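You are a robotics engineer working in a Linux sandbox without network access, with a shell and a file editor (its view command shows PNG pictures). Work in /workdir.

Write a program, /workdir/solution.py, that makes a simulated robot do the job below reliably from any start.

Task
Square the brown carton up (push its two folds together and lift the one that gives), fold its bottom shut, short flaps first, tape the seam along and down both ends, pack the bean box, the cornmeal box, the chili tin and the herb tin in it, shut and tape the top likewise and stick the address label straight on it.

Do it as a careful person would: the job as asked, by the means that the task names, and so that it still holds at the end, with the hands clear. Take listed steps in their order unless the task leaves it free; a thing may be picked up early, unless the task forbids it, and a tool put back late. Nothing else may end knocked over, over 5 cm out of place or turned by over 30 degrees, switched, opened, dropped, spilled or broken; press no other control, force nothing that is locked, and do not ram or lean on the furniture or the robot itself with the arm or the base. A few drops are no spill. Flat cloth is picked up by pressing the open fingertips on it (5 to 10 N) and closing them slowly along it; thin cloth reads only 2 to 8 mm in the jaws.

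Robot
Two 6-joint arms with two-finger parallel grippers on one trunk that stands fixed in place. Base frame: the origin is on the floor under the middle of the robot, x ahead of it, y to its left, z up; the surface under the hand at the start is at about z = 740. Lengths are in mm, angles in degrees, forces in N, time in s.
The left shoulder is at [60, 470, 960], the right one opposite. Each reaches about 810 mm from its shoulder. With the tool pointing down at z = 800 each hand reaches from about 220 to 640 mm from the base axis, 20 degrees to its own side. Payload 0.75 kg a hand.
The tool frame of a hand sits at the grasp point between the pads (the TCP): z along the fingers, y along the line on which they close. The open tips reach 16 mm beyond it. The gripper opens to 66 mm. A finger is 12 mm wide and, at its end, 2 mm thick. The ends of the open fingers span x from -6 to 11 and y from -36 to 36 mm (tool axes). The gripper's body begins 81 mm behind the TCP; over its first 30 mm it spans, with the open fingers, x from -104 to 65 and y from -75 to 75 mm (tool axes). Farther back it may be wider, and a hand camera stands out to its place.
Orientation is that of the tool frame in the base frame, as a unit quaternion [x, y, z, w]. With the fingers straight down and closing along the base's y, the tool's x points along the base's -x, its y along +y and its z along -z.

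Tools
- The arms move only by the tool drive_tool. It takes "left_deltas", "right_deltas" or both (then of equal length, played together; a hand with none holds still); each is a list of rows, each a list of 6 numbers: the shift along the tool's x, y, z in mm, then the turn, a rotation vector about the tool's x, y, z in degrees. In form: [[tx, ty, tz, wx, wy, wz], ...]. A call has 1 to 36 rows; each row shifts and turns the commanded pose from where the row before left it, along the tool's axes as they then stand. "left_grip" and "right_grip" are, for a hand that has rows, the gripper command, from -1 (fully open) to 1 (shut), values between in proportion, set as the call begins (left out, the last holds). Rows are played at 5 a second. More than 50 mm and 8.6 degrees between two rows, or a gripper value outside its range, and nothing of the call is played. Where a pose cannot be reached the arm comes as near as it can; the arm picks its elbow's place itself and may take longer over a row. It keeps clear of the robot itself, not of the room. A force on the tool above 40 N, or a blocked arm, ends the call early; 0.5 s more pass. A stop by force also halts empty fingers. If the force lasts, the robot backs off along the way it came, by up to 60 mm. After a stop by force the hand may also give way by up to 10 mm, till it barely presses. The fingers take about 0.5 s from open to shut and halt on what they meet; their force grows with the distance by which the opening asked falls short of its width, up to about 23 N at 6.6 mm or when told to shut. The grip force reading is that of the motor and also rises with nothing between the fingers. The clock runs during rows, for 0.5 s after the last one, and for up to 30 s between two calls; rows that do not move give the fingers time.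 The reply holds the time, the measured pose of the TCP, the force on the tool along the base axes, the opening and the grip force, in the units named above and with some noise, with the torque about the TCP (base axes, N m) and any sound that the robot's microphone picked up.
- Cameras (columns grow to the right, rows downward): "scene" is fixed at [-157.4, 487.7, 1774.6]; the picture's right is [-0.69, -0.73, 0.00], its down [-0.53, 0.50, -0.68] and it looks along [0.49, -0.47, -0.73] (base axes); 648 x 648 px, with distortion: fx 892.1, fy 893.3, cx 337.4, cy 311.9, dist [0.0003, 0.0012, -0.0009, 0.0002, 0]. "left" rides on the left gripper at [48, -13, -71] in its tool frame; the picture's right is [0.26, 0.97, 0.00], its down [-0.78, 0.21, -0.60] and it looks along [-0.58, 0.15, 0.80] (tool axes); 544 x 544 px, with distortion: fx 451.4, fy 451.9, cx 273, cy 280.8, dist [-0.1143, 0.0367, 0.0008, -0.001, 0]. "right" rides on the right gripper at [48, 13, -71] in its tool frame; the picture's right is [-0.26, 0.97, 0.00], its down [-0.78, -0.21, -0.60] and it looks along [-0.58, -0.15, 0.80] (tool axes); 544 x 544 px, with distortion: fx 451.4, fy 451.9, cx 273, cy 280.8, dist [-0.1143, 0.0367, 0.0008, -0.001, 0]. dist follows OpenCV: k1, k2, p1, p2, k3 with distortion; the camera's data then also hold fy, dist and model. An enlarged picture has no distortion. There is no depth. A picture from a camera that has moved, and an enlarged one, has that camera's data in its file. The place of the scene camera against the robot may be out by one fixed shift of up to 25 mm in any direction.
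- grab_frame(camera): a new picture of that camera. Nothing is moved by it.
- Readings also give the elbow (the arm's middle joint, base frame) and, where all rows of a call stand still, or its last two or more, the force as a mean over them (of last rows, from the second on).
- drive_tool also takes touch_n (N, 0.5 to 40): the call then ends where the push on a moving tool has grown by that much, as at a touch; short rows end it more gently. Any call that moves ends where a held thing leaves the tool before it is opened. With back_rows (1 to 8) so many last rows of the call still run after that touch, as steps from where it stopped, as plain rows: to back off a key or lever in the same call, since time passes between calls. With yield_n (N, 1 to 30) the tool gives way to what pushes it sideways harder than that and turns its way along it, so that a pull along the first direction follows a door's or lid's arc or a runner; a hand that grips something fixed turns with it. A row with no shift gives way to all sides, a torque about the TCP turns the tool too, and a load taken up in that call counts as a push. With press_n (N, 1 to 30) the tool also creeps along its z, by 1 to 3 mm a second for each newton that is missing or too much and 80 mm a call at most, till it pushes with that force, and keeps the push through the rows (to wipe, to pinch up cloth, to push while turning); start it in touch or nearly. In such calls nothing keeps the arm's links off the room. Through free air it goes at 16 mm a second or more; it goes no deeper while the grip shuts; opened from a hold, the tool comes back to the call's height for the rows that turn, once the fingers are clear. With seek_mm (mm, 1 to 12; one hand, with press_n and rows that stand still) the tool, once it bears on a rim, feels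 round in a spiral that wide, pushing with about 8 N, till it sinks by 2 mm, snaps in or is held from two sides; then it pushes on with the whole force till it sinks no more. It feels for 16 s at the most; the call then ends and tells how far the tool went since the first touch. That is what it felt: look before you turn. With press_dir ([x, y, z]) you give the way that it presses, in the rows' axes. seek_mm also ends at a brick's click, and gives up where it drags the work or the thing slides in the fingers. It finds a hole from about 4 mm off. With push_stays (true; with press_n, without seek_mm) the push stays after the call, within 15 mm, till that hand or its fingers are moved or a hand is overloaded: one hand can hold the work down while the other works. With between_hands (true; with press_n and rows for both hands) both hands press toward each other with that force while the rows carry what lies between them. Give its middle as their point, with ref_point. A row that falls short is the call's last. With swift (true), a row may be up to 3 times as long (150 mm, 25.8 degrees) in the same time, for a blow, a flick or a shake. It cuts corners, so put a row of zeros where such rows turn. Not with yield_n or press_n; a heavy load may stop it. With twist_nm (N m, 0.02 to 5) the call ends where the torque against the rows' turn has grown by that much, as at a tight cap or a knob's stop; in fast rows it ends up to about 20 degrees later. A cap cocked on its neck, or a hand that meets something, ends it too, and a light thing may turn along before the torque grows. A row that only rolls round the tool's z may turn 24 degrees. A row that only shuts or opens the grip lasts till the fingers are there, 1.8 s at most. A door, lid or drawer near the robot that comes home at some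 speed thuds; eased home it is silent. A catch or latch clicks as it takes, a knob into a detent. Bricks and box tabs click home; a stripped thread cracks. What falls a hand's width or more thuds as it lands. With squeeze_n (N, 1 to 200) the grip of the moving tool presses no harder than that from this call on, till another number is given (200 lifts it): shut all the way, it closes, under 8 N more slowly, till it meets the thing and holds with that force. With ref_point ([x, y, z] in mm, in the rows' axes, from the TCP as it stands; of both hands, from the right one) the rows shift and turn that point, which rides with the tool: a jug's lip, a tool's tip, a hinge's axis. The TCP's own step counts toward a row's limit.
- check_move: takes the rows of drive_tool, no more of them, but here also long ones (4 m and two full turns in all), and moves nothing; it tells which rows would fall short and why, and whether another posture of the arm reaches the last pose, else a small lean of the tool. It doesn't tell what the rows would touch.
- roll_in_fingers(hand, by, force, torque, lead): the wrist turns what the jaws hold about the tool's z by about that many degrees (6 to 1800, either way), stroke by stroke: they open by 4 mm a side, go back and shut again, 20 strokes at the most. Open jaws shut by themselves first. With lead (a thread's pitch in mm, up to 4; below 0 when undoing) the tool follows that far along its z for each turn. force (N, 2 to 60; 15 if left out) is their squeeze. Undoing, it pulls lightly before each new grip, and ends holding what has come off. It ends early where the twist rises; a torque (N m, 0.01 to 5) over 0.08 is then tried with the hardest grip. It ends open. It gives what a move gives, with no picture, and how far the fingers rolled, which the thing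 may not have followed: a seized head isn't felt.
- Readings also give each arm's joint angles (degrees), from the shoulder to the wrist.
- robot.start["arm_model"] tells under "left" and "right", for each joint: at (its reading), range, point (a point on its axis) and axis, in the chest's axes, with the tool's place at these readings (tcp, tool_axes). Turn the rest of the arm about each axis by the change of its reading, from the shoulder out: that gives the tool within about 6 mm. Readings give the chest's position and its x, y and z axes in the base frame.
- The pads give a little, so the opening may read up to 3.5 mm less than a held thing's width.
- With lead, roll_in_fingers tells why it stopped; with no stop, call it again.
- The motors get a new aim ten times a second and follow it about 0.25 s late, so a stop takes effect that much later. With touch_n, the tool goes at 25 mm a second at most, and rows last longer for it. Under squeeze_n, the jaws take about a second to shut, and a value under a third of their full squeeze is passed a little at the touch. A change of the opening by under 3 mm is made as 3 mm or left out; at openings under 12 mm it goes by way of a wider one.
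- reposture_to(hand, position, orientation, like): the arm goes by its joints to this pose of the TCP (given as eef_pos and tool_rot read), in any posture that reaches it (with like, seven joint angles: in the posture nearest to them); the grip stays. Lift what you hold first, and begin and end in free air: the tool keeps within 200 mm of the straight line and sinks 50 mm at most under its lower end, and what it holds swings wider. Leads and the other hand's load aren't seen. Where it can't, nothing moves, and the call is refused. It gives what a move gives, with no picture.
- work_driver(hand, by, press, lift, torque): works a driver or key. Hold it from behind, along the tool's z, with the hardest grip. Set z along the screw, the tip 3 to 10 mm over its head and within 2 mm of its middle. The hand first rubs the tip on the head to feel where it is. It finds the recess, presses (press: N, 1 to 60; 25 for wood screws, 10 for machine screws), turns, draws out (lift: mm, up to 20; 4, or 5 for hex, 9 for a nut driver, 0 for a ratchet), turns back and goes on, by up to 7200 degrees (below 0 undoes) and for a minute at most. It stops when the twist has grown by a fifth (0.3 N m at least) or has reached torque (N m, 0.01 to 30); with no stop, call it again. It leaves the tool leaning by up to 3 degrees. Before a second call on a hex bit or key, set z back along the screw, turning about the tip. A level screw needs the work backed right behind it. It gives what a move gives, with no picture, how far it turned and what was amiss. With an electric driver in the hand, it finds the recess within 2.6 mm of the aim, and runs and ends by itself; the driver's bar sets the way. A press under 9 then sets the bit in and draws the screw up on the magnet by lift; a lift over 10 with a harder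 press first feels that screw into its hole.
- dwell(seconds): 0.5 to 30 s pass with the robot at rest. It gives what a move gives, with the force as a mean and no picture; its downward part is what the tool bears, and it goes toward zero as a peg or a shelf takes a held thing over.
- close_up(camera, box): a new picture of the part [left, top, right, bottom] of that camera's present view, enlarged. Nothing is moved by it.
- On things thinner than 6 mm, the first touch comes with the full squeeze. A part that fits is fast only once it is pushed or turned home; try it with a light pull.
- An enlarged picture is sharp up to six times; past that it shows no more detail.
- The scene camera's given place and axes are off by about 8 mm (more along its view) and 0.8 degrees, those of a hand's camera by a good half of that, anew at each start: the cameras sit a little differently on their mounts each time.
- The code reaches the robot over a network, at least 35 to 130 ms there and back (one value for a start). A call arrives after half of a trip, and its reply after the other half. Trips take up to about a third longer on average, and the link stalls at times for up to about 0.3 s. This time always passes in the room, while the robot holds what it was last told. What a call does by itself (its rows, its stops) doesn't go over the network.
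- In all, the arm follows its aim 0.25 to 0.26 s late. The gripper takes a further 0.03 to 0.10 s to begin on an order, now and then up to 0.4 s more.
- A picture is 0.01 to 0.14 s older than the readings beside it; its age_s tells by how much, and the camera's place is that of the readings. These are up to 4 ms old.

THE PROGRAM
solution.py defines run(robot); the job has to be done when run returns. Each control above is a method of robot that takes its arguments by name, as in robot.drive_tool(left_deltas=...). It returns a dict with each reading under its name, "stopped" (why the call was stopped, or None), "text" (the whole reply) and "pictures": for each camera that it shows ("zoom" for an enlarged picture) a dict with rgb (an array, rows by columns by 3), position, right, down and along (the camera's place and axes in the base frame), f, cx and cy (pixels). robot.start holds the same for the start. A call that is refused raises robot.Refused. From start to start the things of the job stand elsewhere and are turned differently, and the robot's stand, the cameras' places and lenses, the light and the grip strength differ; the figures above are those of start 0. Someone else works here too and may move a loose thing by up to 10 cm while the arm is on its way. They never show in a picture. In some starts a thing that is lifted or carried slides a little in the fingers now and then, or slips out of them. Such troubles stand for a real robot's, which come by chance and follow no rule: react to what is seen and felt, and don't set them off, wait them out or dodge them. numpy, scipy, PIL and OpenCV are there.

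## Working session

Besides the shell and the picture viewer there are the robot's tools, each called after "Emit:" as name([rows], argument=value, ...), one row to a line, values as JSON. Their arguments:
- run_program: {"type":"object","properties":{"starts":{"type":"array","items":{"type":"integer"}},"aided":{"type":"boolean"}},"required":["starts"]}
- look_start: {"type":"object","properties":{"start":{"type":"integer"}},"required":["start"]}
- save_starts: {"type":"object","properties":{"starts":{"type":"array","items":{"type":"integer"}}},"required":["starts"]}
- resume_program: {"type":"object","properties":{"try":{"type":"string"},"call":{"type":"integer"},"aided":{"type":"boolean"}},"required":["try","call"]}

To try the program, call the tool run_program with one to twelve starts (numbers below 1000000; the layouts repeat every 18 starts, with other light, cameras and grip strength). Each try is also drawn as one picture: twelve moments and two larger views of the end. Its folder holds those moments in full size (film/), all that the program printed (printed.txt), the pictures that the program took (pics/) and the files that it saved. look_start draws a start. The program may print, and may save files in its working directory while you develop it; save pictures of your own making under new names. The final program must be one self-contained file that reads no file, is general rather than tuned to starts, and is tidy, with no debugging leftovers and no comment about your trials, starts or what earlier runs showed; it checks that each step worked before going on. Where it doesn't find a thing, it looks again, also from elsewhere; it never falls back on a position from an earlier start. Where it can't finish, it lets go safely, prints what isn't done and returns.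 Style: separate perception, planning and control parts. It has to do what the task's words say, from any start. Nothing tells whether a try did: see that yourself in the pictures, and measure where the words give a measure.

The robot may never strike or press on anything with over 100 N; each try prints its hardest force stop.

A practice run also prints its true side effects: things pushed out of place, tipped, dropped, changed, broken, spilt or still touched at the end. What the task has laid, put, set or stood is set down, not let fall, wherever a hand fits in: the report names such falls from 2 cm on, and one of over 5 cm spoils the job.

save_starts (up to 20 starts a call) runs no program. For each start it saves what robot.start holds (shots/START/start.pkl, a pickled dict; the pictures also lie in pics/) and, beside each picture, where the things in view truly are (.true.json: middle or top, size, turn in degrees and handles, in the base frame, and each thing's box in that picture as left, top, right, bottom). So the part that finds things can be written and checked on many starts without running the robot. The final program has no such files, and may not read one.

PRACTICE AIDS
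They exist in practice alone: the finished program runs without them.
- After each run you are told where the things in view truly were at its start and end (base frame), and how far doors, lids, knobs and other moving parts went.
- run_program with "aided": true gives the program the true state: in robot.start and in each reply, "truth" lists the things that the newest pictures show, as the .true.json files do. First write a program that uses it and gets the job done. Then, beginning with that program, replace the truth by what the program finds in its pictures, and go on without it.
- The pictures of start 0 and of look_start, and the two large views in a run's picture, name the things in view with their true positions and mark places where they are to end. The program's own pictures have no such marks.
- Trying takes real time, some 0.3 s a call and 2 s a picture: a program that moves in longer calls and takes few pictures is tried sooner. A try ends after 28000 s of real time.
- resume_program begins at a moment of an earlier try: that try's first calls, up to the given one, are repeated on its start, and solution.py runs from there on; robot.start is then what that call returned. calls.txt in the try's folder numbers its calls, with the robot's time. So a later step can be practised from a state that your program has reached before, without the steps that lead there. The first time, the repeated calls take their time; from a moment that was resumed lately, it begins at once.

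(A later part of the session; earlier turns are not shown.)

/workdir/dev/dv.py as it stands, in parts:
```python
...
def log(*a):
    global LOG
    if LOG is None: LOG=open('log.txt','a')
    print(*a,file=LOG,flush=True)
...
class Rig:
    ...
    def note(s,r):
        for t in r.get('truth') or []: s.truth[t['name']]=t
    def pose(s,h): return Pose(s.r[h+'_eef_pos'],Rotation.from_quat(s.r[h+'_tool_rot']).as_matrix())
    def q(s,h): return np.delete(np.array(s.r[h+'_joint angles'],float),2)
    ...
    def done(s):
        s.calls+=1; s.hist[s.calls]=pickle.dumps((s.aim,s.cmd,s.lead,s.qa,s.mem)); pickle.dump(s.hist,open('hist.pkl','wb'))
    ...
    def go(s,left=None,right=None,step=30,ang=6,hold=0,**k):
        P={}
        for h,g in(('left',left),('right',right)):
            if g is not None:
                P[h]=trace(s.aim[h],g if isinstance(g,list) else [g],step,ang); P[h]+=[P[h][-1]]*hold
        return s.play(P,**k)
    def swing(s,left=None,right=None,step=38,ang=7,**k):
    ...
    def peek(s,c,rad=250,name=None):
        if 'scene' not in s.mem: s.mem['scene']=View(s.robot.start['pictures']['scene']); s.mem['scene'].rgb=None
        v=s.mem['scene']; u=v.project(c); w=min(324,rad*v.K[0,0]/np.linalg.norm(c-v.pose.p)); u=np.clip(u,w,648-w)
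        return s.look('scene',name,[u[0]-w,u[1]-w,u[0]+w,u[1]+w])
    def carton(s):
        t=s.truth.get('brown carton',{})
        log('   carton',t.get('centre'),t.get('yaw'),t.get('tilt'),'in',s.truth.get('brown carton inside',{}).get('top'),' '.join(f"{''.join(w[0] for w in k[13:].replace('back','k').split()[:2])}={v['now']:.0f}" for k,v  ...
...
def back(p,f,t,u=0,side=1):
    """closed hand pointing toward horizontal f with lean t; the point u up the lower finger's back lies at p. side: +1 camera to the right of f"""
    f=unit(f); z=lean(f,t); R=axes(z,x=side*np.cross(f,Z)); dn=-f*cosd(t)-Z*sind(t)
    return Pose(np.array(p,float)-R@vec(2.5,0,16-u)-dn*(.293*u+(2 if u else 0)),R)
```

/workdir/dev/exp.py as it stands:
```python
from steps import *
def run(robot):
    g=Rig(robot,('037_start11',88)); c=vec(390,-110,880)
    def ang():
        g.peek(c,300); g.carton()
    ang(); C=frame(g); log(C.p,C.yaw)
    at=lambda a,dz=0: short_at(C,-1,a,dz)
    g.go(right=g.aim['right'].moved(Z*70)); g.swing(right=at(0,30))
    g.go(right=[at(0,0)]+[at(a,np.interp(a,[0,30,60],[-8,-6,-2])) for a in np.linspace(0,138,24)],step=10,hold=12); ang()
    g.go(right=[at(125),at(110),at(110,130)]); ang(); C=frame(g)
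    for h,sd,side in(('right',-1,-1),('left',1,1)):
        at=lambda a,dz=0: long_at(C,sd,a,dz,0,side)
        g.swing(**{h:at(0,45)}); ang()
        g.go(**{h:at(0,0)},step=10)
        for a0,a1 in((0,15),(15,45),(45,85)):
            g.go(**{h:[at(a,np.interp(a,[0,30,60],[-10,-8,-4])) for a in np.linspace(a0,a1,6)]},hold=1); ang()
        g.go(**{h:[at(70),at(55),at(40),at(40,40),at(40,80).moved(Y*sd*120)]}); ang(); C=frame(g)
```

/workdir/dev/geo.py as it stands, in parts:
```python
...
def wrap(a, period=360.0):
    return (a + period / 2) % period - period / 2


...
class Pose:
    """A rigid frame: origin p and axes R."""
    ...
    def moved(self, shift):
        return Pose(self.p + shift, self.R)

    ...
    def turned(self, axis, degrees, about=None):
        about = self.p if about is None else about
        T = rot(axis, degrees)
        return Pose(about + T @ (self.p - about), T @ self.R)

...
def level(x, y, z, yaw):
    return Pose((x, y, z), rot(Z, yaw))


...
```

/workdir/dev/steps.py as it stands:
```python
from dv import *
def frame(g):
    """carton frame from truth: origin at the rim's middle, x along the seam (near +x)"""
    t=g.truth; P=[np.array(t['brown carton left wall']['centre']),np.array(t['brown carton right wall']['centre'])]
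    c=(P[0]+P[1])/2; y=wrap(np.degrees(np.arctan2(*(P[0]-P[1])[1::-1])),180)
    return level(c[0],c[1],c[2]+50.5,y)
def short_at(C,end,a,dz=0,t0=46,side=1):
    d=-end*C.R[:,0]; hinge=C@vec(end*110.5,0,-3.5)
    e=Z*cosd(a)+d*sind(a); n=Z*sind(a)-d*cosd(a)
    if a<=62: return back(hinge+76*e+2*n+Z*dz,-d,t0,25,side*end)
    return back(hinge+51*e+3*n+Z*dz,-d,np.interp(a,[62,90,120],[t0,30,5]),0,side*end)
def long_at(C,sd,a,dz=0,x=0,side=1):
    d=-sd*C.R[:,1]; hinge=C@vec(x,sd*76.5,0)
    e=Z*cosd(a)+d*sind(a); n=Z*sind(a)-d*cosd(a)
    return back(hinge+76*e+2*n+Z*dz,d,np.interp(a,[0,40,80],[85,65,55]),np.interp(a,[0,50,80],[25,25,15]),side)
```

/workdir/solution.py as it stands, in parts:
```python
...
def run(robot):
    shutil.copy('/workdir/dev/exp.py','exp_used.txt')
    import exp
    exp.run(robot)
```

```bash
cd /workdir; N=80 W=150 ./last 5 320
```

```text
/workdir/runs/038_start11
   carton [401.0, -30.0, 866.0] -172.0 90 in None kb=0 kt=1 kw=93 fb=-0 ft=1 lb=79 lw=87 rb=-1 rt=-0 rw=87
[ 408.5 -106.   916.5] 8.238960575635218
#90 r [ 442.  -94. 1037.] e [  0.5   0.6 -13.2] [-0.  1. -0.] F [-0. -0. -2.] M [0.02, -0.06, 0.01] op 0.0 q [ 52  22  68 -23  71 -36]
#91 r [ 288. -121. 1016.] e [ 3.7  0.9 -3.8] [-0.  0. -0.] F [-5. -4. -2.] M [-0.03, -0.08, -0.07] op 0.0 q [ 44  35  57  31 122 -44]
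UNREACHABLE right 13 40 [ 345.7 -112.6  956.9] [ 41.7  49.4  42.2  29.2 125.5 -47.4] [array([ 41.5,  51.1,  40. ,  29.2, 126. , -47.4]), array([  41.5
           ~~~~~~^^^^^^^
  File "/workdir/dev/dv.py", line 61, in play
    log('UNREACHABLE',h,i,n,g.p,q,ik(h,g)); raise RuntimeError('unreachable')
                                            ^^^^^^^^^^^^^^^^^^^^^^^^^^^^^^^^^
RuntimeError: unreachable
```

View /workdir/pics/a.jpg

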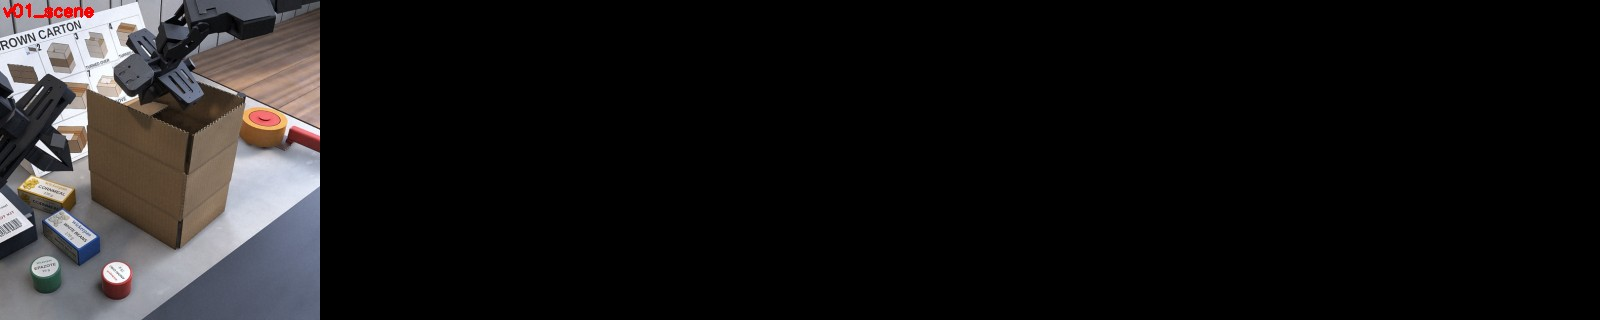

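```bash
cd /workdir; python3 - <<'E'
s=open('dev/steps.py').read()
s=s.replace("""    if a<=62: return back(hinge+76*e+2*n+Z*dz,-d,t0,25,side*end)
    return back(hinge+51*e+3*n+Z*dz,-d,np""","""    f=-d if end>0 else rot(Z,np.interp(a,[50,90],[-15,0]))@-d
    if a<=62: return back(hinge+76*e+2*n+Z*dz,f,t0,25,side*end)
    return back(hinge+51*e+3*n+Z*dz,f,np""")
open('dev/steps.py','w').write(s)
s=open('dev/exp.py').read()
s=s.replace("short_at(C,-1,a,dz)","short_at(C,-1,a,dz,42)").replace("g.swing(right=at(0,30))","g.swing(right=[at(0,80).turned(Y,-25),at(0,30)])")
open('dev/exp.py','w').write(s)
E
./py -c "
from steps import *
C=level(408,-106,917,8)
print([ik('right',short_at(C,-1,a,0,42))[0][4].round() for a in range(0,140,10)],ik('right',short_at(C,-1,0,80,42).turned(Y,-25))[0])"
```

```text
[np.float64(106.0), np.float64(108.0), np.float64(109.0), np.float64(110.0), np.float64(111.0), np.float64(112.0), np.float64(114.0), np.float64(114.0), np.float64(111.0), np.float64(107.0), np.float64(96.0), np.float64(86.0), np.float64(75.0), np.float64(73.0)] [ 50.   15.9  68.8  16.2 102.1 -31.6]
```

Emit:
resume_program(try="037_start11", call=88, aided=true)

```text
start 11: the program ran to its end; ended at 178 s after 30 calls; force stops 1, the hardest at 46 N; side effects: none; picture: runs/039_start11/film.png
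truly, at the start (base frame, mm): brown carton middle [372.0, -107.0, 742.0], turned -90.0 degrees; bean box middle [430.0, 91.0, 760.0], turned -176.0 degrees; brown carton inside top [327.0, -107.0, 818.0], turned -90.0 degrees; cornmeal box middle [554.0, 62.0, 760.0], turned -156.0 degrees; chili tin middle [297.0, 93.0, 760.0], turned 0.0 degrees; herb tin middle [383.0, 175.0, 760.0], turned -113.0 degrees; address label middle [502.0, 193.0, 815.0], turned -90.0 degrees; label feeder middle [528.0, 193.0, 777.0], turned -90.0 degrees; brown carton left bottom flap middle [287.0, -72.0, 748.0], turned to 0.0 degrees (shut 90.0, open 0.0); brown carton left wall middle [372.0, -72.0, 748.0], turned to 2.0 degrees (shut 90.0, open 0.0); brown carton front bottom flap middle [283.0, -107.0, 742.0], turned to 0.0 degrees (shut 90.0, open 0.0); brown carton back wall middle [372.0, -257.0, 751.0], turned to 178.0 degrees (shut 90.0, open 0.0); brown carton back bottom flap middle [283.0, -257.0, 751.0], turned to 0.0 degrees (shut 90.0, open 0.0); brown carton left top flap middle [457.0, -72.0, 748.0], turned to 0.0 degrees (shut 90.0, open 0.0); brown carton front top flap middle [461.0, -107.0, 742.0], turned to 0.0 degrees (shut 90.0, open 0.0); wooden tray middle [347.0, 440.0, 752.0], turned -90.0 degrees
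truly, at the end (base frame, mm): brown carton middle [407.0, -29.0, 866.0], turned -174.0 degrees; bean box middle [430.0, 91.0, 760.0], turned -176.0 degrees; cornmeal box middle [554.0, 62.0, 760.0], turned -156.0 degrees; chili tin middle [297.0, 93.0, 760.0], turned 0.0 degrees; herb tin middle [383.0, 175.0, 760.0], turned -113.0 degrees; address label middle [502.0, 193.0, 815.0], turned -90.0 degrees; brown carton back bottom flap middle [423.0, -180.0, 955.0], turned to 3.3 degrees (shut 90.0, open 0.0); brown carton front bottom flap middle [407.0, -31.0, 955.0], turned to 2.5 degrees (shut 90.0, open 0.0); brown carton right bottom flap middle [341.0, -114.0, 921.0], turned to 78.7 degrees (shut 90.0, open 0.0); brown carton back wall middle [423.0, -182.0, 866.0], turned to 90.1 degrees (shut 90.0, open 0.0); brown carton left bottom flap middle [489.0, -98.0, 920.0], turned to 79.2 degrees (shut 90.0, open 0.0); brown carton right wall middle [304.0, -118.0, 866.0], turned to 89.9 degrees (shut 90.0, open 0.0); brown carton back top flap middle [423.0, -179.0, 778.0], turned to 4.7 degrees (shut 90.0, open 0.0); brown carton front top flap middle [407.0, -29.0, 778.0], turned to -0.1 degrees (shut 90.0, open 0.0); brown carton right top flap middle [303.0, -118.0, 781.0], turned to -1.4 degrees (shut 90.0, open 0.0); label feeder middle [528.0, 193.0, 777.0], turned -90.0 degrees
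truly, parts that move: brown carton left bottom flap turns from 90 (shut) to 0 (open) degrees: 0 at the start, 0 to 79.6 on the way, 79.2 at the end; brown carton left wall turns from 90 (shut) to 0 (open) degrees: 2 at the start, 2 to 90 on the way, 89.9 at the end; brown carton front bottom flap turns from 90 (shut) to 0 (open) degrees: 0 at the start, -0.2 to 15.1 on the way, 2.5 at the end; brown carton back wall turns from 90 (shut) to 0 (open) degrees: 178 at the start, 90 to 178 on the way, 90.1 at the end; brown carton back bottom flap turns from 90 (shut) to 0 (open) degrees: 0 at the start, -0.1 to 15.7 on the way, 3.3 at the end; brown carton left top flap turns from 90 (shut) to 0 (open) degrees: 0 at the start, 0 to 1.3 on the way, 1.3 at the end; brown carton front top flap turns from 90 (shut) to 0 (open) degrees: 0 at the start, -8.4 to 19.2 on the way, -0.1 at the end; brown carton right bottom flap turns from 90 (shut) to 0 (open) degrees: -1.3 at the start, -1.3 to 137.9 on the way, 78.7 at the end
```

```bash
cd /workdir; N=80 W=150 ./last 5 320
```

```text
/workdir/runs/039_start11
   carton [401.0, -30.0, 866.0] -172.0 90 in [411.0, -106.0, 911.0] kb=0 kw=93 fb=-0 ft=1 lb=79 lt=-0 lw=87 rb=-1 rw=87
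[ 408.5 -106.   916.5] 8.238960575635218
#90 r [ 442.  -94. 1036.] e [  0.5   0.6 -13.4] [-0.  1. -0.] F [-0. -0. -2.] M [0.01, -0.06, 0.01] op 0.0 q [ 52  22  68 -23  71 -36]
#91 r [ 289. -118. 1015.] e [ 4.3  0.2 -3.4] [-0.  0. -0.] F [-5. -3. -2.] M [-0.04, -0.06, -0.07] op 0.0 q [ 42  28  67  33 110 -35]
#92 r [ 339. -112.  888.] e [ 2.7  1.5 -3. ] [ 0.  0. -0.] F [4. 4. 3.] M [-0.02, 0.04, 0.01] op 0.0 q [ 50  26  85   4  71 -48]
#93 r [ 339. -112.  888.] e [ 2.6  1.5 -3. ] [ 0.  0. -0.] F [4. 4. 2.] M [0.01, 0.04, 0.0] op 0.0 q [ 50  26  85   4  71 -48]
   carton [401.0, -29.0, 866.0] -172.0 90 in [412.0, -105.0, 911.0] kb=0 kt=0 kw=92 fb=-0 ft=1 lb=79 lt=-0 lw=87 rb=138 rt=0 rw=88
#95 r [ 352. -111. 1038.] e [ 1.4  0.4 -6.4] [ 0.  1. -1.] F [-5. -5. -2.] M [0.05, -0.06, 0.03] op 0.0 q [ 47  30  52   9 108 -48]
   carton [395.0, -30.0, 866.0] -171.0 90 in [406.0, -106.0, 911.0] kb=0 kt=0 kw=93 fb=-0 ft=1 lb=79 lt=-0 lw=87 rb=79 rt=0 rw=87
#97 r [ 417. -174. 1038.] e [ 1.8  0.2 -8.1] [ 0.  1. -0.] F [ 5.  1. -2.] M [-0.02, -0.03, 0.1] op 0.0 q [ 14  18 106  89  82 -33]
   carton [395.0, -30.0, 866.0] -171.0 90 in [406.0, -106.0, 911.0] kb=-0 kt=0 kw=93 fb=-0 ft=1 lb=79 lt=-0 lw=87 rb=79 rt=0 rw=87
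#99 r [ 417. -174. 1010.] e [2.1 0.5 8.5] [ 2.  1. -1.] F [-3. -2. 12.] M [-0.3, 0.25, -0.1] op 0.0 q [ 14  22 108  92  83 -40]
#100 r [ 416. -152. 1007.] e [ 3.6  1.3 18.1] [ 3. -1. -1.] F [-4. -3. 12.] M [-0.18, 0.14, -0.03] op 0.0 q [ 17  20 106  88  75 -36]
   carton [393.0, -26.0, 866.0] -172.0 90 in [403.0, -102.0, 911.0] kb=12 kt=-2 kw=91 fb=-0 ft=1 lb=79 lt=-0 lw=89 rb=79 rt=0 rw=89
#102 r [ 414. -116. 1000.] e [ 7.2  2.3 29.5] [ 4. -1. -1.] F [-8. -8. 22.] M [-0.44, 0.26, -0.12] op 0.0 q [ 24  18 101  78  64 -25]
   carton [391.0, 2.0, 862.0] -172.0 89 in [401.0, -74.0, 908.0] kb=16 kt=-14 kw=90 fb=-0 ft=19 lb=79 lt=-0 lw=90 rb=80 rt=0 rw=90
#104 r [ 420. -100. 1001.] e [15.1  3.9 74.5] [ 9. -2. -3.] F [ 1. -1.  7.] M [-0.23, 0.08, -0.02] op 0.0 q [ 27  18  98  74  59 -20]
    {'stopped': 'stopped in row 6 (right hand): the force on the tool passed its limit at 46 N (the read
   carton [398.0, 22.0, 866.0] -173.0 90 in [408.0, -55.0, 910.0] kb=13 kt=-8 kw=90 fb=-0 ft=19 lb=79 lt=1 lw=90 rb=79 rt=0 rw=90
#106 r [ 405. -243. 1057.] e [-2.6 -0.3 -4.1] [-0.  0.  0.] F [ 5.  2. -0.] M [0.0, 0.03, -0.07] op 0.0 q [  7   7 104  65  82 -19]
   carton [399.0, 11.0, 866.0] -174.0 90 in [407.0, -65.0, 911.0] kb=3 kt=-8 kw=91 fb=-0 ft=7 lb=79 lt=1 lw=89 rb=78 rt=0 rw=89
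#108 l [ 402.    4. 1042.] e [ 0.6  0.2 -4.2] [ 1. -0. -0.] F [-3.  3.  0.] M [-0.04, 0.03, -0.04] op 0.0 q [ 40  20 100 112  48 -37]
   carton [399.0, 11.0, 866.0] -174.0 90 in [407.0, -65.0, 911.0] kb=3 kt=-3 kw=91 fb=-0 ft=7 lb=79 lt=1 lw=89 rb=78 rt=0 rw=89
#110 l [402.   3. 999.] e [ 0.4 -0.7 -2.4] [ 1. -0. -0.] F [ 0. -0.  2.] M [0.05, 0.05, 0.06] op 0.0 q [ 40  25 102 118  51 -46]
#111 l [406. -18. 997.] e [ 2.8 -0.9  8.8] [-1. -1.  0.] F [-4.  4.  7.] M [0.01, 0.07, -0.1] op 0.0 q [ 42  26  97 110  43 -37]
   carton [402.0, 1.0, 866.0] -174.0 90 in [410.0, -75.0, 911.0] kb=3 kt=-3 kw=91 fb=7 ft=4 lb=79 lt=1 lw=89 rb=78 rt=0 rw=89
#113 l [414. -55. 994.] e [ 6.9 -2.4 23.6] [-2. -1.  1.] F [-3.  6. 12.] M [0.13, 0.19, -0.13] op 0.0 q [46 29 83 80 33 -6]
   carton [408.0, -25.0, 866.0] -174.0 90 in [415.0, -101.0, 911.0] kb=3 kt=-3 kw=90 fb=15 ft=-0 lb=79 lt=1 lw=90 rb=78 rt=0 rw=90
#115 l [417. -75. 991.] e [ 8.5 -8.3 64.2] [-6. -3.  1.] F [-5.  8. 26.] M [0.22, 0.46, 0.06] op 0.0 q [48 32 75 63 31 10]
   carton [409.0, -42.0, 866.0] -174.0 91 in [417.0, -119.0, 909.0] kb=3 kt=-3 kw=90 fb=15 ft=-8 lb=80 lt=1 lw=90 rb=79 rt=0 rw=90
#117 l [ 406.   70. 1053.] e [-0.4 -2.3 -7.9] [1. 0. 0.] F [ 2. -3. -0.] M [-0.01, 0.04, 0.06] op 0.0 q [34 10 99 73 46 -3]
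   carton [407.0, -29.0, 866.0] -174.0 90 in [415.0, -106.0, 911.0] kb=3 kt=5 kw=90 fb=2 ft=-0 lb=79 lt=1 lw=90 rb=79 rt=0 rw=90
```

View /workdir/pics/a.jpg

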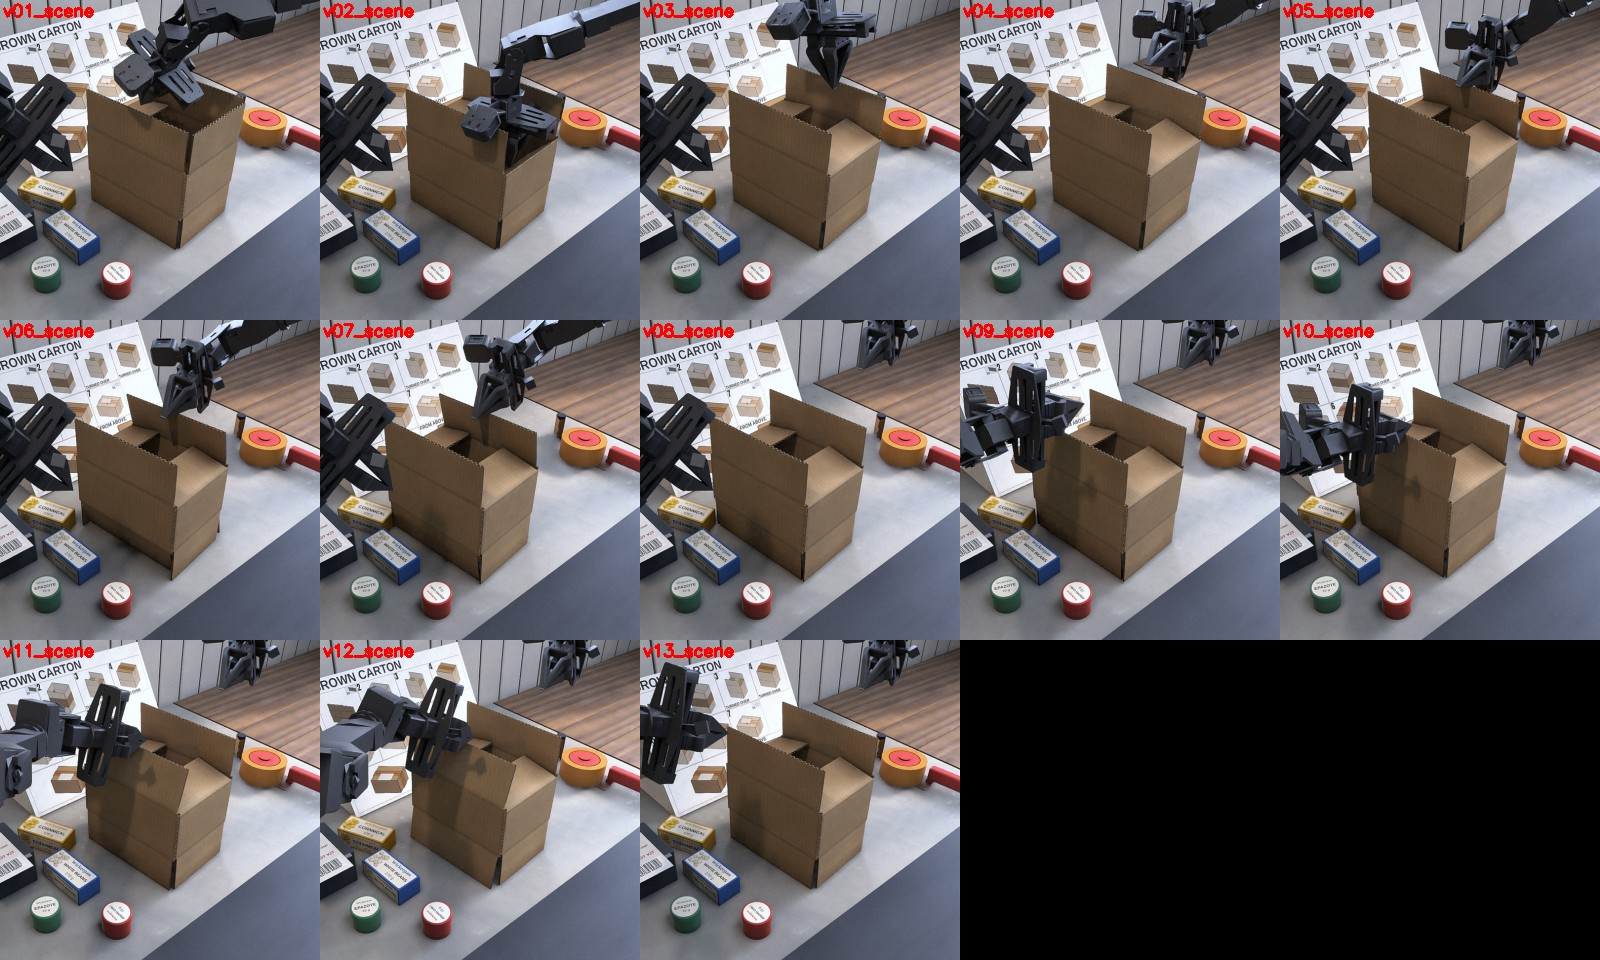

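```bash
cd /workdir
cat > dev/exp.py <<'E'
from steps import *
def run(robot):
    g=Rig(robot,('039_start11',94)); c=vec(390,-110,880)
    def ang():
        g.peek(c,300); g.carton()
    T=g.aim['right']; g.quiet=True
    for n in (1,1,3):
        for i in range(n): robot.dwell(seconds=10 if n==1 else 30); g.done()
        ang()
        g.go(right=[T.moved(vec(8,0,20)),T.moved(vec(8,0,70))],hold=2); ang()
        g.go(right=[T.moved(vec(8,0,20)),T])
    g.go(right=[T.moved(vec(8,0,20)),T.moved(vec(8,0,70))],hold=2); ang()
    robot.dwell(seconds=30); g.done(); ang()
E

```

```text
(no output)
```

Emit:
resume_program(try="039_start11", call=94, aided=true)

```text
start 11: the program ran to its end; ended at 301 s after 21 calls; force stops 0; side effects: none; picture: runs/040_start11/film.png
truly, at the start (base frame, mm): brown carton middle [372.0, -107.0, 742.0], turned -90.0 degrees; bean box middle [430.0, 91.0, 760.0], turned -176.0 degrees; brown carton inside top [327.0, -107.0, 818.0], turned -90.0 degrees; cornmeal box middle [554.0, 62.0, 760.0], turned -156.0 degrees; chili tin middle [297.0, 93.0, 760.0], turned 0.0 degrees; herb tin middle [383.0, 175.0, 760.0], turned -113.0 degrees; address label middle [502.0, 193.0, 815.0], turned -90.0 degrees; label feeder middle [528.0, 193.0, 777.0], turned -90.0 degrees; brown carton left bottom flap middle [287.0, -72.0, 748.0], turned to 0.0 degrees (shut 90.0, open 0.0); brown carton left wall middle [372.0, -72.0, 748.0], turned to 2.0 degrees (shut 90.0, open 0.0); brown carton front bottom flap middle [283.0, -107.0, 742.0], turned to 0.0 degrees (shut 90.0, open 0.0); brown carton back wall middle [372.0, -257.0, 751.0], turned to 178.0 degrees (shut 90.0, open 0.0); brown carton back bottom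 flap middle [283.0, -257.0, 751.0], turned to 0.0 degrees (shut 90.0, open 0.0); brown carton left top flap middle [457.0, -72.0, 748.0], turned to 0.0 degrees (shut 90.0, open 0.0); brown carton front top flap middle [461.0, -107.0, 742.0], turned to 0.0 degrees (shut 90.0, open 0.0); wooden tray middle [347.0, 440.0, 752.0], turned -90.0 degrees
truly, at the end (base frame, mm): brown carton middle [374.0, -37.0, 866.0], turned -171.0 degrees; bean box middle [430.0, 91.0, 760.0], turned -176.0 degrees; brown carton inside top [386.0, -112.0, 911.0], turned -171.0 degrees; cornmeal box middle [554.0, 62.0, 760.0], turned -156.0 degrees; chili tin middle [297.0, 93.0, 760.0], turned 0.0 degrees; herb tin middle [383.0, 175.0, 760.0], turned -113.0 degrees; address label middle [502.0, 193.0, 815.0], turned -90.0 degrees; brown carton right bottom flap middle [311.0, -126.0, 910.0], turned to 95.1 degrees (shut 90.0, open 0.0); brown carton front bottom flap middle [374.0, -37.0, 955.0], turned to -0.1 degrees (shut 90.0, open 0.0); brown carton back bottom flap middle [392.0, -189.0, 955.0], turned to 0.0 degrees (shut 90.0, open 0.0); brown carton left bottom flap middle [456.0, -100.0, 920.0], turned to 79.1 degrees (shut 90.0, open 0.0); brown carton right wall middle [273.0, -131.0, 866.0], turned to 87.4 degrees (shut 90.0, open 0.0); brown carton back wall middle [392.0, -189.0, 866.0], turned to 92.6 degrees (shut 90.0, open 0.0); brown carton left wall middle [494.0, -95.0, 866.0], turned to 87.4 degrees (shut 90.0, open 0.0); brown carton right top flap middle [273.0, -131.0, 782.0], turned to 0.0 degrees (shut 90.0, open 0.0); brown carton front top flap middle [374.0, -37.0, 778.0], turned to 0.7 degrees (shut 90.0, open 0.0)
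truly, parts that move: brown carton left bottom flap turns from 90 (shut) to 0 (open) degrees: 0 at the start, 0 to 79.2 on the way, 79.1 at the end; brown carton left wall turns from 90 (shut) to 0 (open) degrees: 2 at the start, 2 to 87.4 on the way, 87.4 at the end; brown carton front bottom flap turns from 90 (shut) to 0 (open) degrees: 0 at the start, -0.2 to 0 on the way, -0.1 at the end; brown carton back wall turns from 90 (shut) to 0 (open) degrees: 178 at the start, 92.5 to 178 on the way, 92.6 at the end; brown carton back bottom flap turns from 90 (shut) to 0 (open) degrees: 0 at the start, 0 to 0 on the way, 0 at the end; brown carton left top flap turns from 90 (shut) to 0 (open) degrees: 0 at the start, 0 to 0 on the way, -0 at the end; brown carton front top flap turns from 90 (shut) to 0 (open) degrees: 0 at the start, 0 to 1 on the way, 0.7 at the end; brown carton right bottom flap turns from 90 (shut) to 0 (open) degrees: -1.3 at the start, -1.3 to 137.9 on the way, 95.1 at the end
```

```bash
cd /workdir; N=80 W=150 ./last
```

```text
/workdir/runs/040_start11
   carton [400.0, -29.0, 866.0] -172.0 90 in [411.0, -105.0, 911.0] kb=0 kt=0 kw=93 fb=-0 ft=1 lb=79 rb=138 rt=0 rw=87
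   carton [391.0, -32.0, 866.0] -171.0 90 in [403.0, -108.0, 911.0] kb=0 kt=0 kw=93 fb=-0 ft=1 lb=79 lw=87 rb=95 rt=0 rw=87
   carton [392.0, -32.0, 866.0] -171.0 90 in [403.0, -108.0, 911.0] kb=0 kt=0 kw=93 fb=-0 ft=1 lb=79 lw=87 rb=133 rt=0 rw=87
   carton [384.0, -34.0, 866.0] -171.0 90 in [403.0, -108.0, 911.0] kb=0 kt=0 kw=93 fb=-0 ft=1 lb=79 lw=87 rb=95 rt=0 rw=87
   carton [385.0, -34.0, 866.0] -171.0 90 in [403.0, -108.0, 911.0] kb=0 kt=0 kw=93 fb=-0 ft=1 lb=79 lw=87 rb=130 rt=0 rw=87
   carton [379.0, -35.0, 866.0] -171.0 90 in [403.0, -108.0, 911.0] kb=0 kt=0 kw=93 fb=-0 ft=1 lb=79 lw=87 rb=89 rt=0 rw=87
   carton [374.0, -37.0, 866.0] -171.0 90 in [403.0, -108.0, 911.0] kb=0 kt=0 kw=93 fb=-0 ft=1 lb=79 lw=87 rb=95 rt=0 rw=87
   carton [374.0, -37.0, 866.0] -171.0 90 in [403.0, -108.0, 911.0] kb=0 kt=0 kw=93 fb=-0 ft=1 lb=79 lw=87 rb=95 rt=0 rw=87
```

```bash
cd /workdir
tail -2 runs/040_start11/calls.txt
cat > dev/exp.py <<'E'
from steps import *
def run(robot):
    g=Rig(robot,('040_start11',115)); c=vec(390,-110,880)
    def ang():
        g.peek(c,300); g.carton()
    ang(); C=frame(g); log(C.p,C.yaw)
    at=lambda a,dz=0: short_at(C,1,a,dz,46)
    g.go(right=[g.aim['right'].moved(Z*30),at(100,70),at(100,30)])
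    g.go(right=[at(a,-2) for a in np.linspace(90,134,6)],step=10,hold=20); ang()
    g.go(right=[at(120),at(105),at(90),at(90,120)]); ang(); C=frame(g)
    for h,sd,side,z0 in(('right',-1,-1,9),('left',1,1,-2)):
        at=lambda a,dz=0: long_at(C,sd,a,dz+z0,0,side)
        g.swing(**{h:at(0,45)}); ang()
        g.go(**{h:at(0,0)},step=10)
        for a0,a1 in((0,15),(15,45),(45,88)):
            g.go(**{h:[at(a,np.interp(a,[0,30,60],[-10,-8,-4])) for a in np.linspace(a0,a1,6)]},hold=1 if a1<80 else 25); ang()
        g.go(**{h:[at(70),at(55),at(40),at(40,40),at(40,80).moved(Y*sd*120)]}); ang(); C=frame(g)
E

```

```text
114 301.0 s dwell
115 301.0 s close_up
```

Emit:
resume_program(try="040_start11", call=115, aided=true)

```text
start 11: the program crashed; ended at 301 s after 1 calls; force stops 0; side effects: none; picture: runs/041_start11/film.png
truly, at the start (base frame, mm): brown carton middle [372.0, -107.0, 742.0], turned -90.0 degrees; bean box middle [430.0, 91.0, 760.0], turned -176.0 degrees; brown carton inside top [327.0, -107.0, 818.0], turned -90.0 degrees; cornmeal box middle [554.0, 62.0, 760.0], turned -156.0 degrees; chili tin middle [297.0, 93.0, 760.0], turned 0.0 degrees; herb tin middle [383.0, 175.0, 760.0], turned -113.0 degrees; address label middle [502.0, 193.0, 815.0], turned -90.0 degrees; label feeder middle [528.0, 193.0, 777.0], turned -90.0 degrees; brown carton left bottom flap middle [287.0, -72.0, 748.0], turned to 0.0 degrees (shut 90.0, open 0.0); brown carton left wall middle [372.0, -72.0, 748.0], turned to 2.0 degrees (shut 90.0, open 0.0); brown carton front bottom flap middle [283.0, -107.0, 742.0], turned to 0.0 degrees (shut 90.0, open 0.0); brown carton back wall middle [372.0, -257.0, 751.0], turned to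 178.0 degrees (shut 90.0, open 0.0); brown carton back bottom flap middle [283.0, -257.0, 751.0], turned to 0.0 degrees (shut 90.0, open 0.0); brown carton left top flap middle [457.0, -72.0, 748.0], turned to 0.0 degrees (shut 90.0, open 0.0); brown carton front top flap middle [461.0, -107.0, 742.0], turned to 0.0 degrees (shut 90.0, open 0.0); wooden tray middle [347.0, 440.0, 752.0], turned -90.0 degrees
truly, at the end (base frame, mm): brown carton middle [374.0, -37.0, 866.0], turned -171.0 degrees; bean box middle [430.0, 91.0, 760.0], turned -176.0 degrees; brown carton inside top [386.0, -112.0, 911.0], turned -171.0 degrees; cornmeal box middle [554.0, 62.0, 760.0], turned -156.0 degrees; chili tin middle [297.0, 93.0, 760.0], turned 0.0 degrees; herb tin middle [383.0, 175.0, 760.0], turned -113.0 degrees; address label middle [502.0, 193.0, 815.0], turned -90.0 degrees; brown carton right bottom flap middle [311.0, -126.0, 910.0], turned to 95.1 degrees (shut 90.0, open 0.0); brown carton front bottom flap middle [374.0, -37.0, 955.0], turned to -0.1 degrees (shut 90.0, open 0.0); brown carton back bottom flap middle [392.0, -189.0, 955.0], turned to 0.0 degrees (shut 90.0, open 0.0); brown carton left bottom flap middle [456.0, -100.0, 920.0], turned to 79.1 degrees (shut 90.0, open 0.0); brown carton right wall middle [273.0, -131.0, 866.0], turned to 87.4 degrees (shut 90.0, open 0.0); brown carton back wall middle [392.0, -189.0, 866.0], turned to 92.6 degrees (shut 90.0, open 0.0); brown carton left wall middle [494.0, -95.0, 866.0], turned to 87.4 degrees (shut 90.0, open 0.0); brown carton right top flap middle [273.0, -131.0, 782.0], turned to 0.0 degrees (shut 90.0, open 0.0); brown carton front top flap middle [374.0, -37.0, 778.0], turned to 0.7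 degrees (shut 90.0, open 0.0)
truly, parts that move: brown carton left bottom flap turns from 90 (shut) to 0 (open) degrees: 0 at the start, 0 to 79.2 on the way, 79.1 at the end; brown carton left wall turns from 90 (shut) to 0 (open) degrees: 2 at the start, 2 to 87.4 on the way, 87.4 at the end; brown carton front bottom flap turns from 90 (shut) to 0 (open) degrees: 0 at the start, -0.2 to 0 on the way, -0.1 at the end; brown carton back wall turns from 90 (shut) to 0 (open) degrees: 178 at the start, 92.5 to 178 on the way, 92.6 at the end; brown carton back bottom flap turns from 90 (shut) to 0 (open) degrees: 0 at the start, 0 to 0 on the way, 0 at the end; brown carton left top flap turns from 90 (shut) to 0 (open) degrees: 0 at the start, 0 to 0 on the way, 0 at the end; brown carton front top flap turns from 90 (shut) to 0 (open) degrees: 0 at the start, 0 to 1 on the way, 0.7 at the end; brown carton right bottom flap turns from 90 (shut) to 0 (open) degrees: 137.9 at the start, 88.8 to 137.9 on the way, 95.1 at the end
Traceback (most recent call last):
  File "solution.py", line 6, in run
    exp.run(robot)
    ~~~~~~~^^^^^^^
  File "/workdir/dev/exp.py", line 6, in run
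    ang(); C=frame(g); log(C.p,C.yaw)
             ~~~~~^^^
  File "/workdir/dev/steps.py", line 4, in frame
    t=g.truth; P=[np.array(t['brown carton left wall']['centre']),np.array(t['brown carton right wall']['centre'])]
                           ~^^^^^^^^^^^^^^^^^^^^^^^^^^
KeyError: 'brown carton left wall'
```

```bash
cd /workdir; N=80 W=150 ./last 5 320
```

```text
/workdir/runs/041_start11
   carton [374.0, -37.0, 866.0] -171.0 90 in [386.0, -112.0, 911.0] kb=0 kt=0 kw=93 fb=-0 ft=1 lb=79 rb=95 rt=0 rw=87
             ~~~~~^^^
  File "/workdir/dev/steps.py", line 4, in frame
    t=g.truth; P=[np.array(t['brown carton left wall']['centre']),np.array(t['brown carton right wall']['centre'])]
                           ~^^^^^^^^^^^^^^^^^^^^^^^^^^
KeyError: 'brown carton left wall'
```

View /workdir/pics/a.jpg

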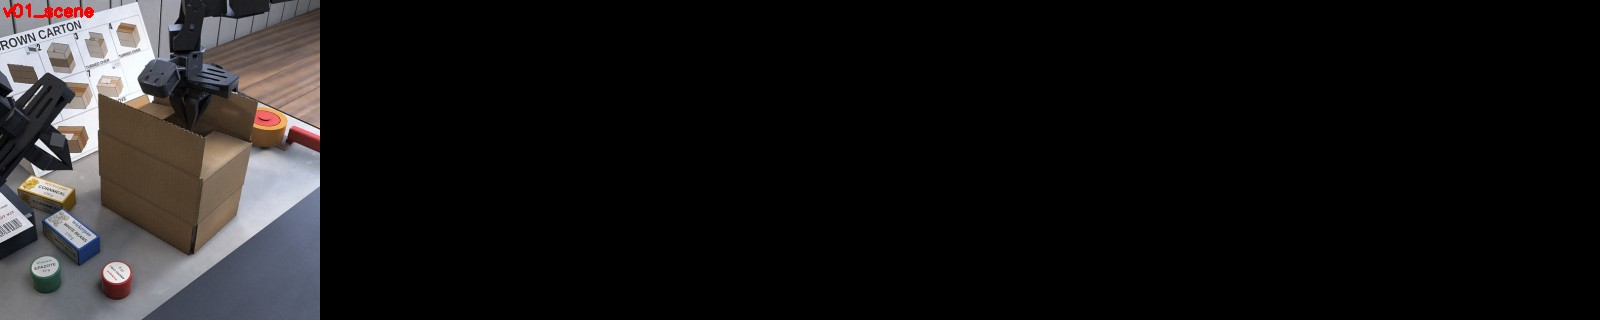

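```bash
cd /workdir; python3 - <<'E'
s=open('dev/steps.py').read()
a=s.index("    t=g.truth; P="); b=s.index("def short_at")
s=s[:a]+"""    t=g.fresh
    for u,v,o in(('brown carton','brown carton back wall',90),('brown carton left wall','brown carton right wall',0)):
        if u in t and v in t:
            P=[np.array(t[u]['centre']),np.array(t[v]['centre'])]
            c=(P[0]+P[1])/2; y=wrap(t['brown carton']['yaw'] if 'brown carton' in t else np.degrees(np.arctan2(*(P[0]-P[1])[1::-1]))+o,180)
            return level(c[0],c[1],c[2]+50.5,y)
    f=t['brown carton']; y=wrap(f['yaw'],180); F=level(*f['centre'],y)
    w=[np.array(t[k]['centre']) for k in t if k.endswith('wall')][0]; s=np.sign((F.inv()@w)[1])
    return F@Pose((0,s*76.5,50.5))
"""+s[b:]
open('dev/steps.py','w').write(s)
s=open('dev/dv.py').read()
s=s.replace("        for t in r.get('truth') or []: s.truth[t['name']]=t","        for t in r.get('truth') or []: s.truth[t['name']]=t\n        if r.get('pictures'): s.fresh={t['name']:t for t in r.get('truth') or []}")
open('dev/dv.py','w').write(s)
E
```

```text
(no output)
```

Emit:
resume_program(try="040_start11", call=115, aided=true)

```text
start 11: the program ran to its end; ended at 352 s after 28 calls; force stops 0; side effects: none; picture: runs/042_start11/film.png
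truly, at the start (base frame, mm): brown carton middle [372.0, -107.0, 742.0], turned -90.0 degrees; bean box middle [430.0, 91.0, 760.0], turned -176.0 degrees; brown carton inside top [327.0, -107.0, 818.0], turned -90.0 degrees; cornmeal box middle [554.0, 62.0, 760.0], turned -156.0 degrees; chili tin middle [297.0, 93.0, 760.0], turned 0.0 degrees; herb tin middle [383.0, 175.0, 760.0], turned -113.0 degrees; address label middle [502.0, 193.0, 815.0], turned -90.0 degrees; label feeder middle [528.0, 193.0, 777.0], turned -90.0 degrees; brown carton left bottom flap middle [287.0, -72.0, 748.0], turned to 0.0 degrees (shut 90.0, open 0.0); brown carton left wall middle [372.0, -72.0, 748.0], turned to 2.0 degrees (shut 90.0, open 0.0); brown carton front bottom flap middle [283.0, -107.0, 742.0], turned to 0.0 degrees (shut 90.0, open 0.0); brown carton back wall middle [372.0, -257.0, 751.0], turned to 178.0 degrees (shut 90.0, open 0.0); brown carton back bottom flap middle [283.0, -257.0, 751.0], turned to 0.0 degrees (shut 90.0, open 0.0); brown carton left top flap middle [457.0, -72.0, 748.0], turned to 0.0 degrees (shut 90.0, open 0.0); brown carton front top flap middle [461.0, -107.0, 742.0], turned to 0.0 degrees (shut 90.0, open 0.0); wooden tray middle [347.0, 440.0, 752.0], turned -90.0 degrees
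truly, at the end (base frame, mm): brown carton middle [376.0, -37.0, 866.0], turned -171.0 degrees; bean box middle [430.0, 91.0, 760.0], turned -176.0 degrees; cornmeal box middle [554.0, 62.0, 760.0], turned -156.0 degrees; chili tin middle [297.0, 93.0, 760.0], turned 0.0 degrees; herb tin middle [383.0, 175.0, 760.0], turned -113.0 degrees; address label middle [502.0, 193.0, 815.0], turned -90.0 degrees; brown carton back bottom flap middle [395.0, -162.0, 944.0], turned to 45.4 degrees (shut 90.0, open 0.0); brown carton front bottom flap middle [380.0, -65.0, 942.0], turned to 48.2 degrees (shut 90.0, open 0.0); brown carton left bottom flap middle [460.0, -101.0, 915.0], turned to 87.0 degrees (shut 90.0, open 0.0); brown carton back wall middle [399.0, -189.0, 866.0], turned to 90.3 degrees (shut 90.0, open 0.0); brown carton right bottom flap middle [315.0, -124.0, 915.0], turned to 86.8 degrees (shut 90.0, open 0.0); brown carton left wall middle [498.0, -96.0, 866.0], turned to 89.7 degrees (shut 90.0, open 0.0); brown carton right wall middle [277.0, -130.0, 866.0], turned to 89.7 degrees (shut 90.0, open 0.0); brown carton back top flap middle [399.0, -189.0, 778.0], turned to 0.2 degrees (shut 90.0, open 0.0); brown carton front top flap middle [377.0, -41.0, 778.0], turned to 6.3 degrees (shut 90.0, open 0.0); brown carton left top flap middle [497.0, -96.0, 781.0], turned to 1.4 degrees (shut 90.0, open 0.0)
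truly, parts that move: brown carton left bottom flap turns from 90 (shut) to 0 (open) degrees: 0 at the start, 0 to 138.4 on the way, 87 at the end; brown carton left wall turns from 90 (shut) to 0 (open) degrees: 2 at the start, 2 to 89.7 on the way, 89.7 at the end; brown carton front bottom flap turns from 90 (shut) to 0 (open) degrees: 0 at the start, -0.1 to 85.1 on the way, 48.2 at the end; brown carton back wall turns from 90 (shut) to 0 (open) degrees: 178 at the start, 90.3 to 178 on the way, 90.3 at the end; brown carton back bottom flap turns from 90 (shut) to 0 (open) degrees: 0 at the start, -0.7 to 81.7 on the way, 45.4 at the end; brown carton left top flap turns from 90 (shut) to 0 (open) degrees: 0 at the start, 0 to 1.5 on the way, 1.4 at the end; brown carton front top flap turns from 90 (shut) to 0 (open) degrees: 0 at the start, 0 to 13.3 on the way, 6.3 at the end; brown carton right bottom flap turns from 90 (shut) to 0 (open) degrees: 95.1 at the start, 83.1 to 95.1 on the way, 86.8 at the end
```

```bash
cd /workdir; N=80 W=150 ./last 5 320
```

```text
/workdir/runs/042_start11
   carton [374.0, -37.0, 866.0] -171.0 90 in [386.0, -112.0, 911.0] kb=0 kw=93 fb=-0 ft=1 lb=79 lw=87 rb=95 rt=0 rw=87
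[ 383.  -113.   916.5] 9.0
#117 r [ 436. -102.  946.] e [ 0.7 -0.3 -5.9] [-0.  1. -0.] F [0. 0. 1.] M [-0.03, 0.02, 0.07] op 0.0 q [ 49  24  79 -15  60 -43]
#118 r [454. -98. 890.] e [ 2.1  1.3 -3.8] [ 1.  0. -0.] F [-5. -5.  2.] M [-0.04, -0.03, -0.04] op 0.0 q [ 44  38  64  -2  72 -53]
   carton [374.0, -35.0, 866.0] -170.0 90 in [387.0, -110.0, 911.0] kb=0 kw=93 fb=-0 ft=1 lb=138 lt=-0 lw=87 rb=84 rt=0 rw=87
#120 r [ 434. -104. 1038.] e [  0.9  -1.  -11.5] [-0.  1. -0.] F [ 1.  1. -2.] M [-0.04, 0.02, -0.04] op 0.0 q [ 51  18  74 -21  67 -42]
   carton [380.0, -33.0, 866.0] -170.0 90 in [393.0, -109.0, 911.0] kb=0 kw=93 fb=-0 ft=1 lb=82 lt=-0 lw=87 rb=83 rt=0 rw=87
#122 r [ 406. -177. 1048.] e [ 1.6 -0.4 -7.4] [ 0.  1. -0.] F [ 4.  1. -0.] M [-0.06, -0.08, 0.01] op 0.0 q [ 14  16 107  88  83 -32]
   carton [380.0, -37.0, 866.0] -170.0 90 in [393.0, -112.0, 911.0] kb=-1 kw=93 fb=-0 ft=1 lb=82 lt=-0 lw=87 rb=83 rt=0 rw=87
#124 r [ 405. -177. 1010.] e [ 1.2 -0.2  0.3] [ 1.  1. -1.] F [-1. -2.  7.] M [-0.18, 0.12, -0.03] op 0.0 q [ 14  20 109  90  83 -40]
#125 r [ 404. -155. 1007.] e [3.5 1.4 9.8] [ 2. -0. -1.] F [-2. -3.  8.] M [-0.18, 0.12, 0.03] op 0.0 q [ 17  19 107  86  77 -36]
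   carton [379.0, -32.0, 866.0] -171.0 90 in [391.0, -108.0, 911.0] kb=12 kw=91 fb=-0 ft=1 lb=82 lt=-0 lw=89 rb=83 rt=0 rw=89
#127 r [ 400. -120.  997.] e [ 5.9  0.9 18.3] [ 3. -0. -1.] F [-6. -5. 16.] M [-0.34, 0.19, 0.1] op 0.0 q [ 24  17 103  76  65 -25]
   carton [377.0, -16.0, 865.0] -171.0 90 in [390.0, -92.0, 910.0] kb=24 kw=90 fb=-0 ft=13 lb=82 lt=-0 lw=90 rb=84 rt=0 rw=90
#129 r [ 394. -102.  936.] e [2.5 5.  4.1] [ 2. -0. -1.] F [ 1.  1. 12.] M [-0.79, -0.18, -0.05] op 0.0 q [ 29  21 102  69  56 -22]
   carton [380.0, -44.0, 866.0] -171.0 90 in [392.0, -119.0, 911.0] kb=82 kw=91 fb=-0 ft=5 lb=89 lt=2 lw=89 rb=89 rt=0 rw=89
#131 r [ 396. -246. 1062.] e [ 1.3  0.1 -8.2] [ 1.  2. -0.] F [ 3.  0. -0.] M [0.03, 0.03, -0.08] op 0.0 q [  6   6 105  66  84 -19]
   carton [378.0, -45.0, 866.0] -170.0 90 in [391.0, -120.0, 911.0] kb=46 kw=91 fb=-0 ft=5 lb=86 lt=2 lw=89 rb=88 rt=0 rw=89
#133 l [ 381.  -53. 1042.] e [ 0.8 -0.9 -2.1] [ 1. -0. -0.] F [-2.  4.  1.] M [-0.01, 0.03, -0.07] op 0.0 q [ 48  23  96 122  38 -43]
   carton [378.0, -45.0, 866.0] -170.0 90 in [391.0, -120.0, 911.0] kb=46 kw=91 fb=-0 ft=5 lb=86 lt=2 lw=89 rb=88 rt=0 rw=89
#135 l [382. -52. 999.] e [ 1.6  0.3 -0.4] [ 0. -0.  0.] F [ 0. -1.  3.] M [0.1, 0.06, 0.11] op 0.0 q [ 48  28  98 130  42 -52]
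#136 l [388. -73. 997.] e [ 3.7  0.  10.6] [-1. -1.  0.] F [-4.  5.  7.] M [0.0, 0.06, -0.06] op 0.0 q [ 50  29  91 119  33 -40]
   carton [382.0, -53.0, 866.0] -171.0 90 in [394.0, -129.0, 911.0] kb=46 kw=91 fb=8 ft=2 lb=86 lt=2 lw=89 rb=88 rt=0 rw=89
#138 l [ 397. -110.  987.] e [ 6.2 -1.6 19. ] [-1. -1.  1.] F [-2.  4.  9.] M [0.07, 0.04, -0.04] op 0.0 q [53 34 74 72 24  6]
   carton [385.0, -64.0, 866.0] -171.0 90 in [397.0, -140.0, 911.0] kb=45 kw=91 fb=28 ft=3 lb=86 lt=2 lw=89 rb=87 rt=0 rw=89
#140 l [ 400. -123.  928.] e [ 6.7 -0.8  7.2] [-0. -1.  1.] F [-1.  2.  5.] M [0.03, 0.0, -0.05] op 0.0 q [54 42 66 50 26 27]
   carton [381.0, -42.0, 863.0] -171.0 86 in [393.0, -114.0, 913.0] kb=45 kw=90 fb=85 ft=13 lb=89 lt=1 lw=90 rb=89 rt=0 rw=90
#142 l [ 391.   17. 1053.] e [ 1.3 -0.1 -5.4] [ 1.  0. -0.] F [ 4. -3.  0.] M [0.04, -0.01, 0.04] op 0.0 q [42 12 96 72 35  3]
   carton [376.0, -37.0, 866.0] -171.0 90 in [388.0, -113.0, 911.0] kb=45 kw=90 fb=48 ft=6 lb=87 lt=1 lw=90 rb=87 rt=0 rw=90
```

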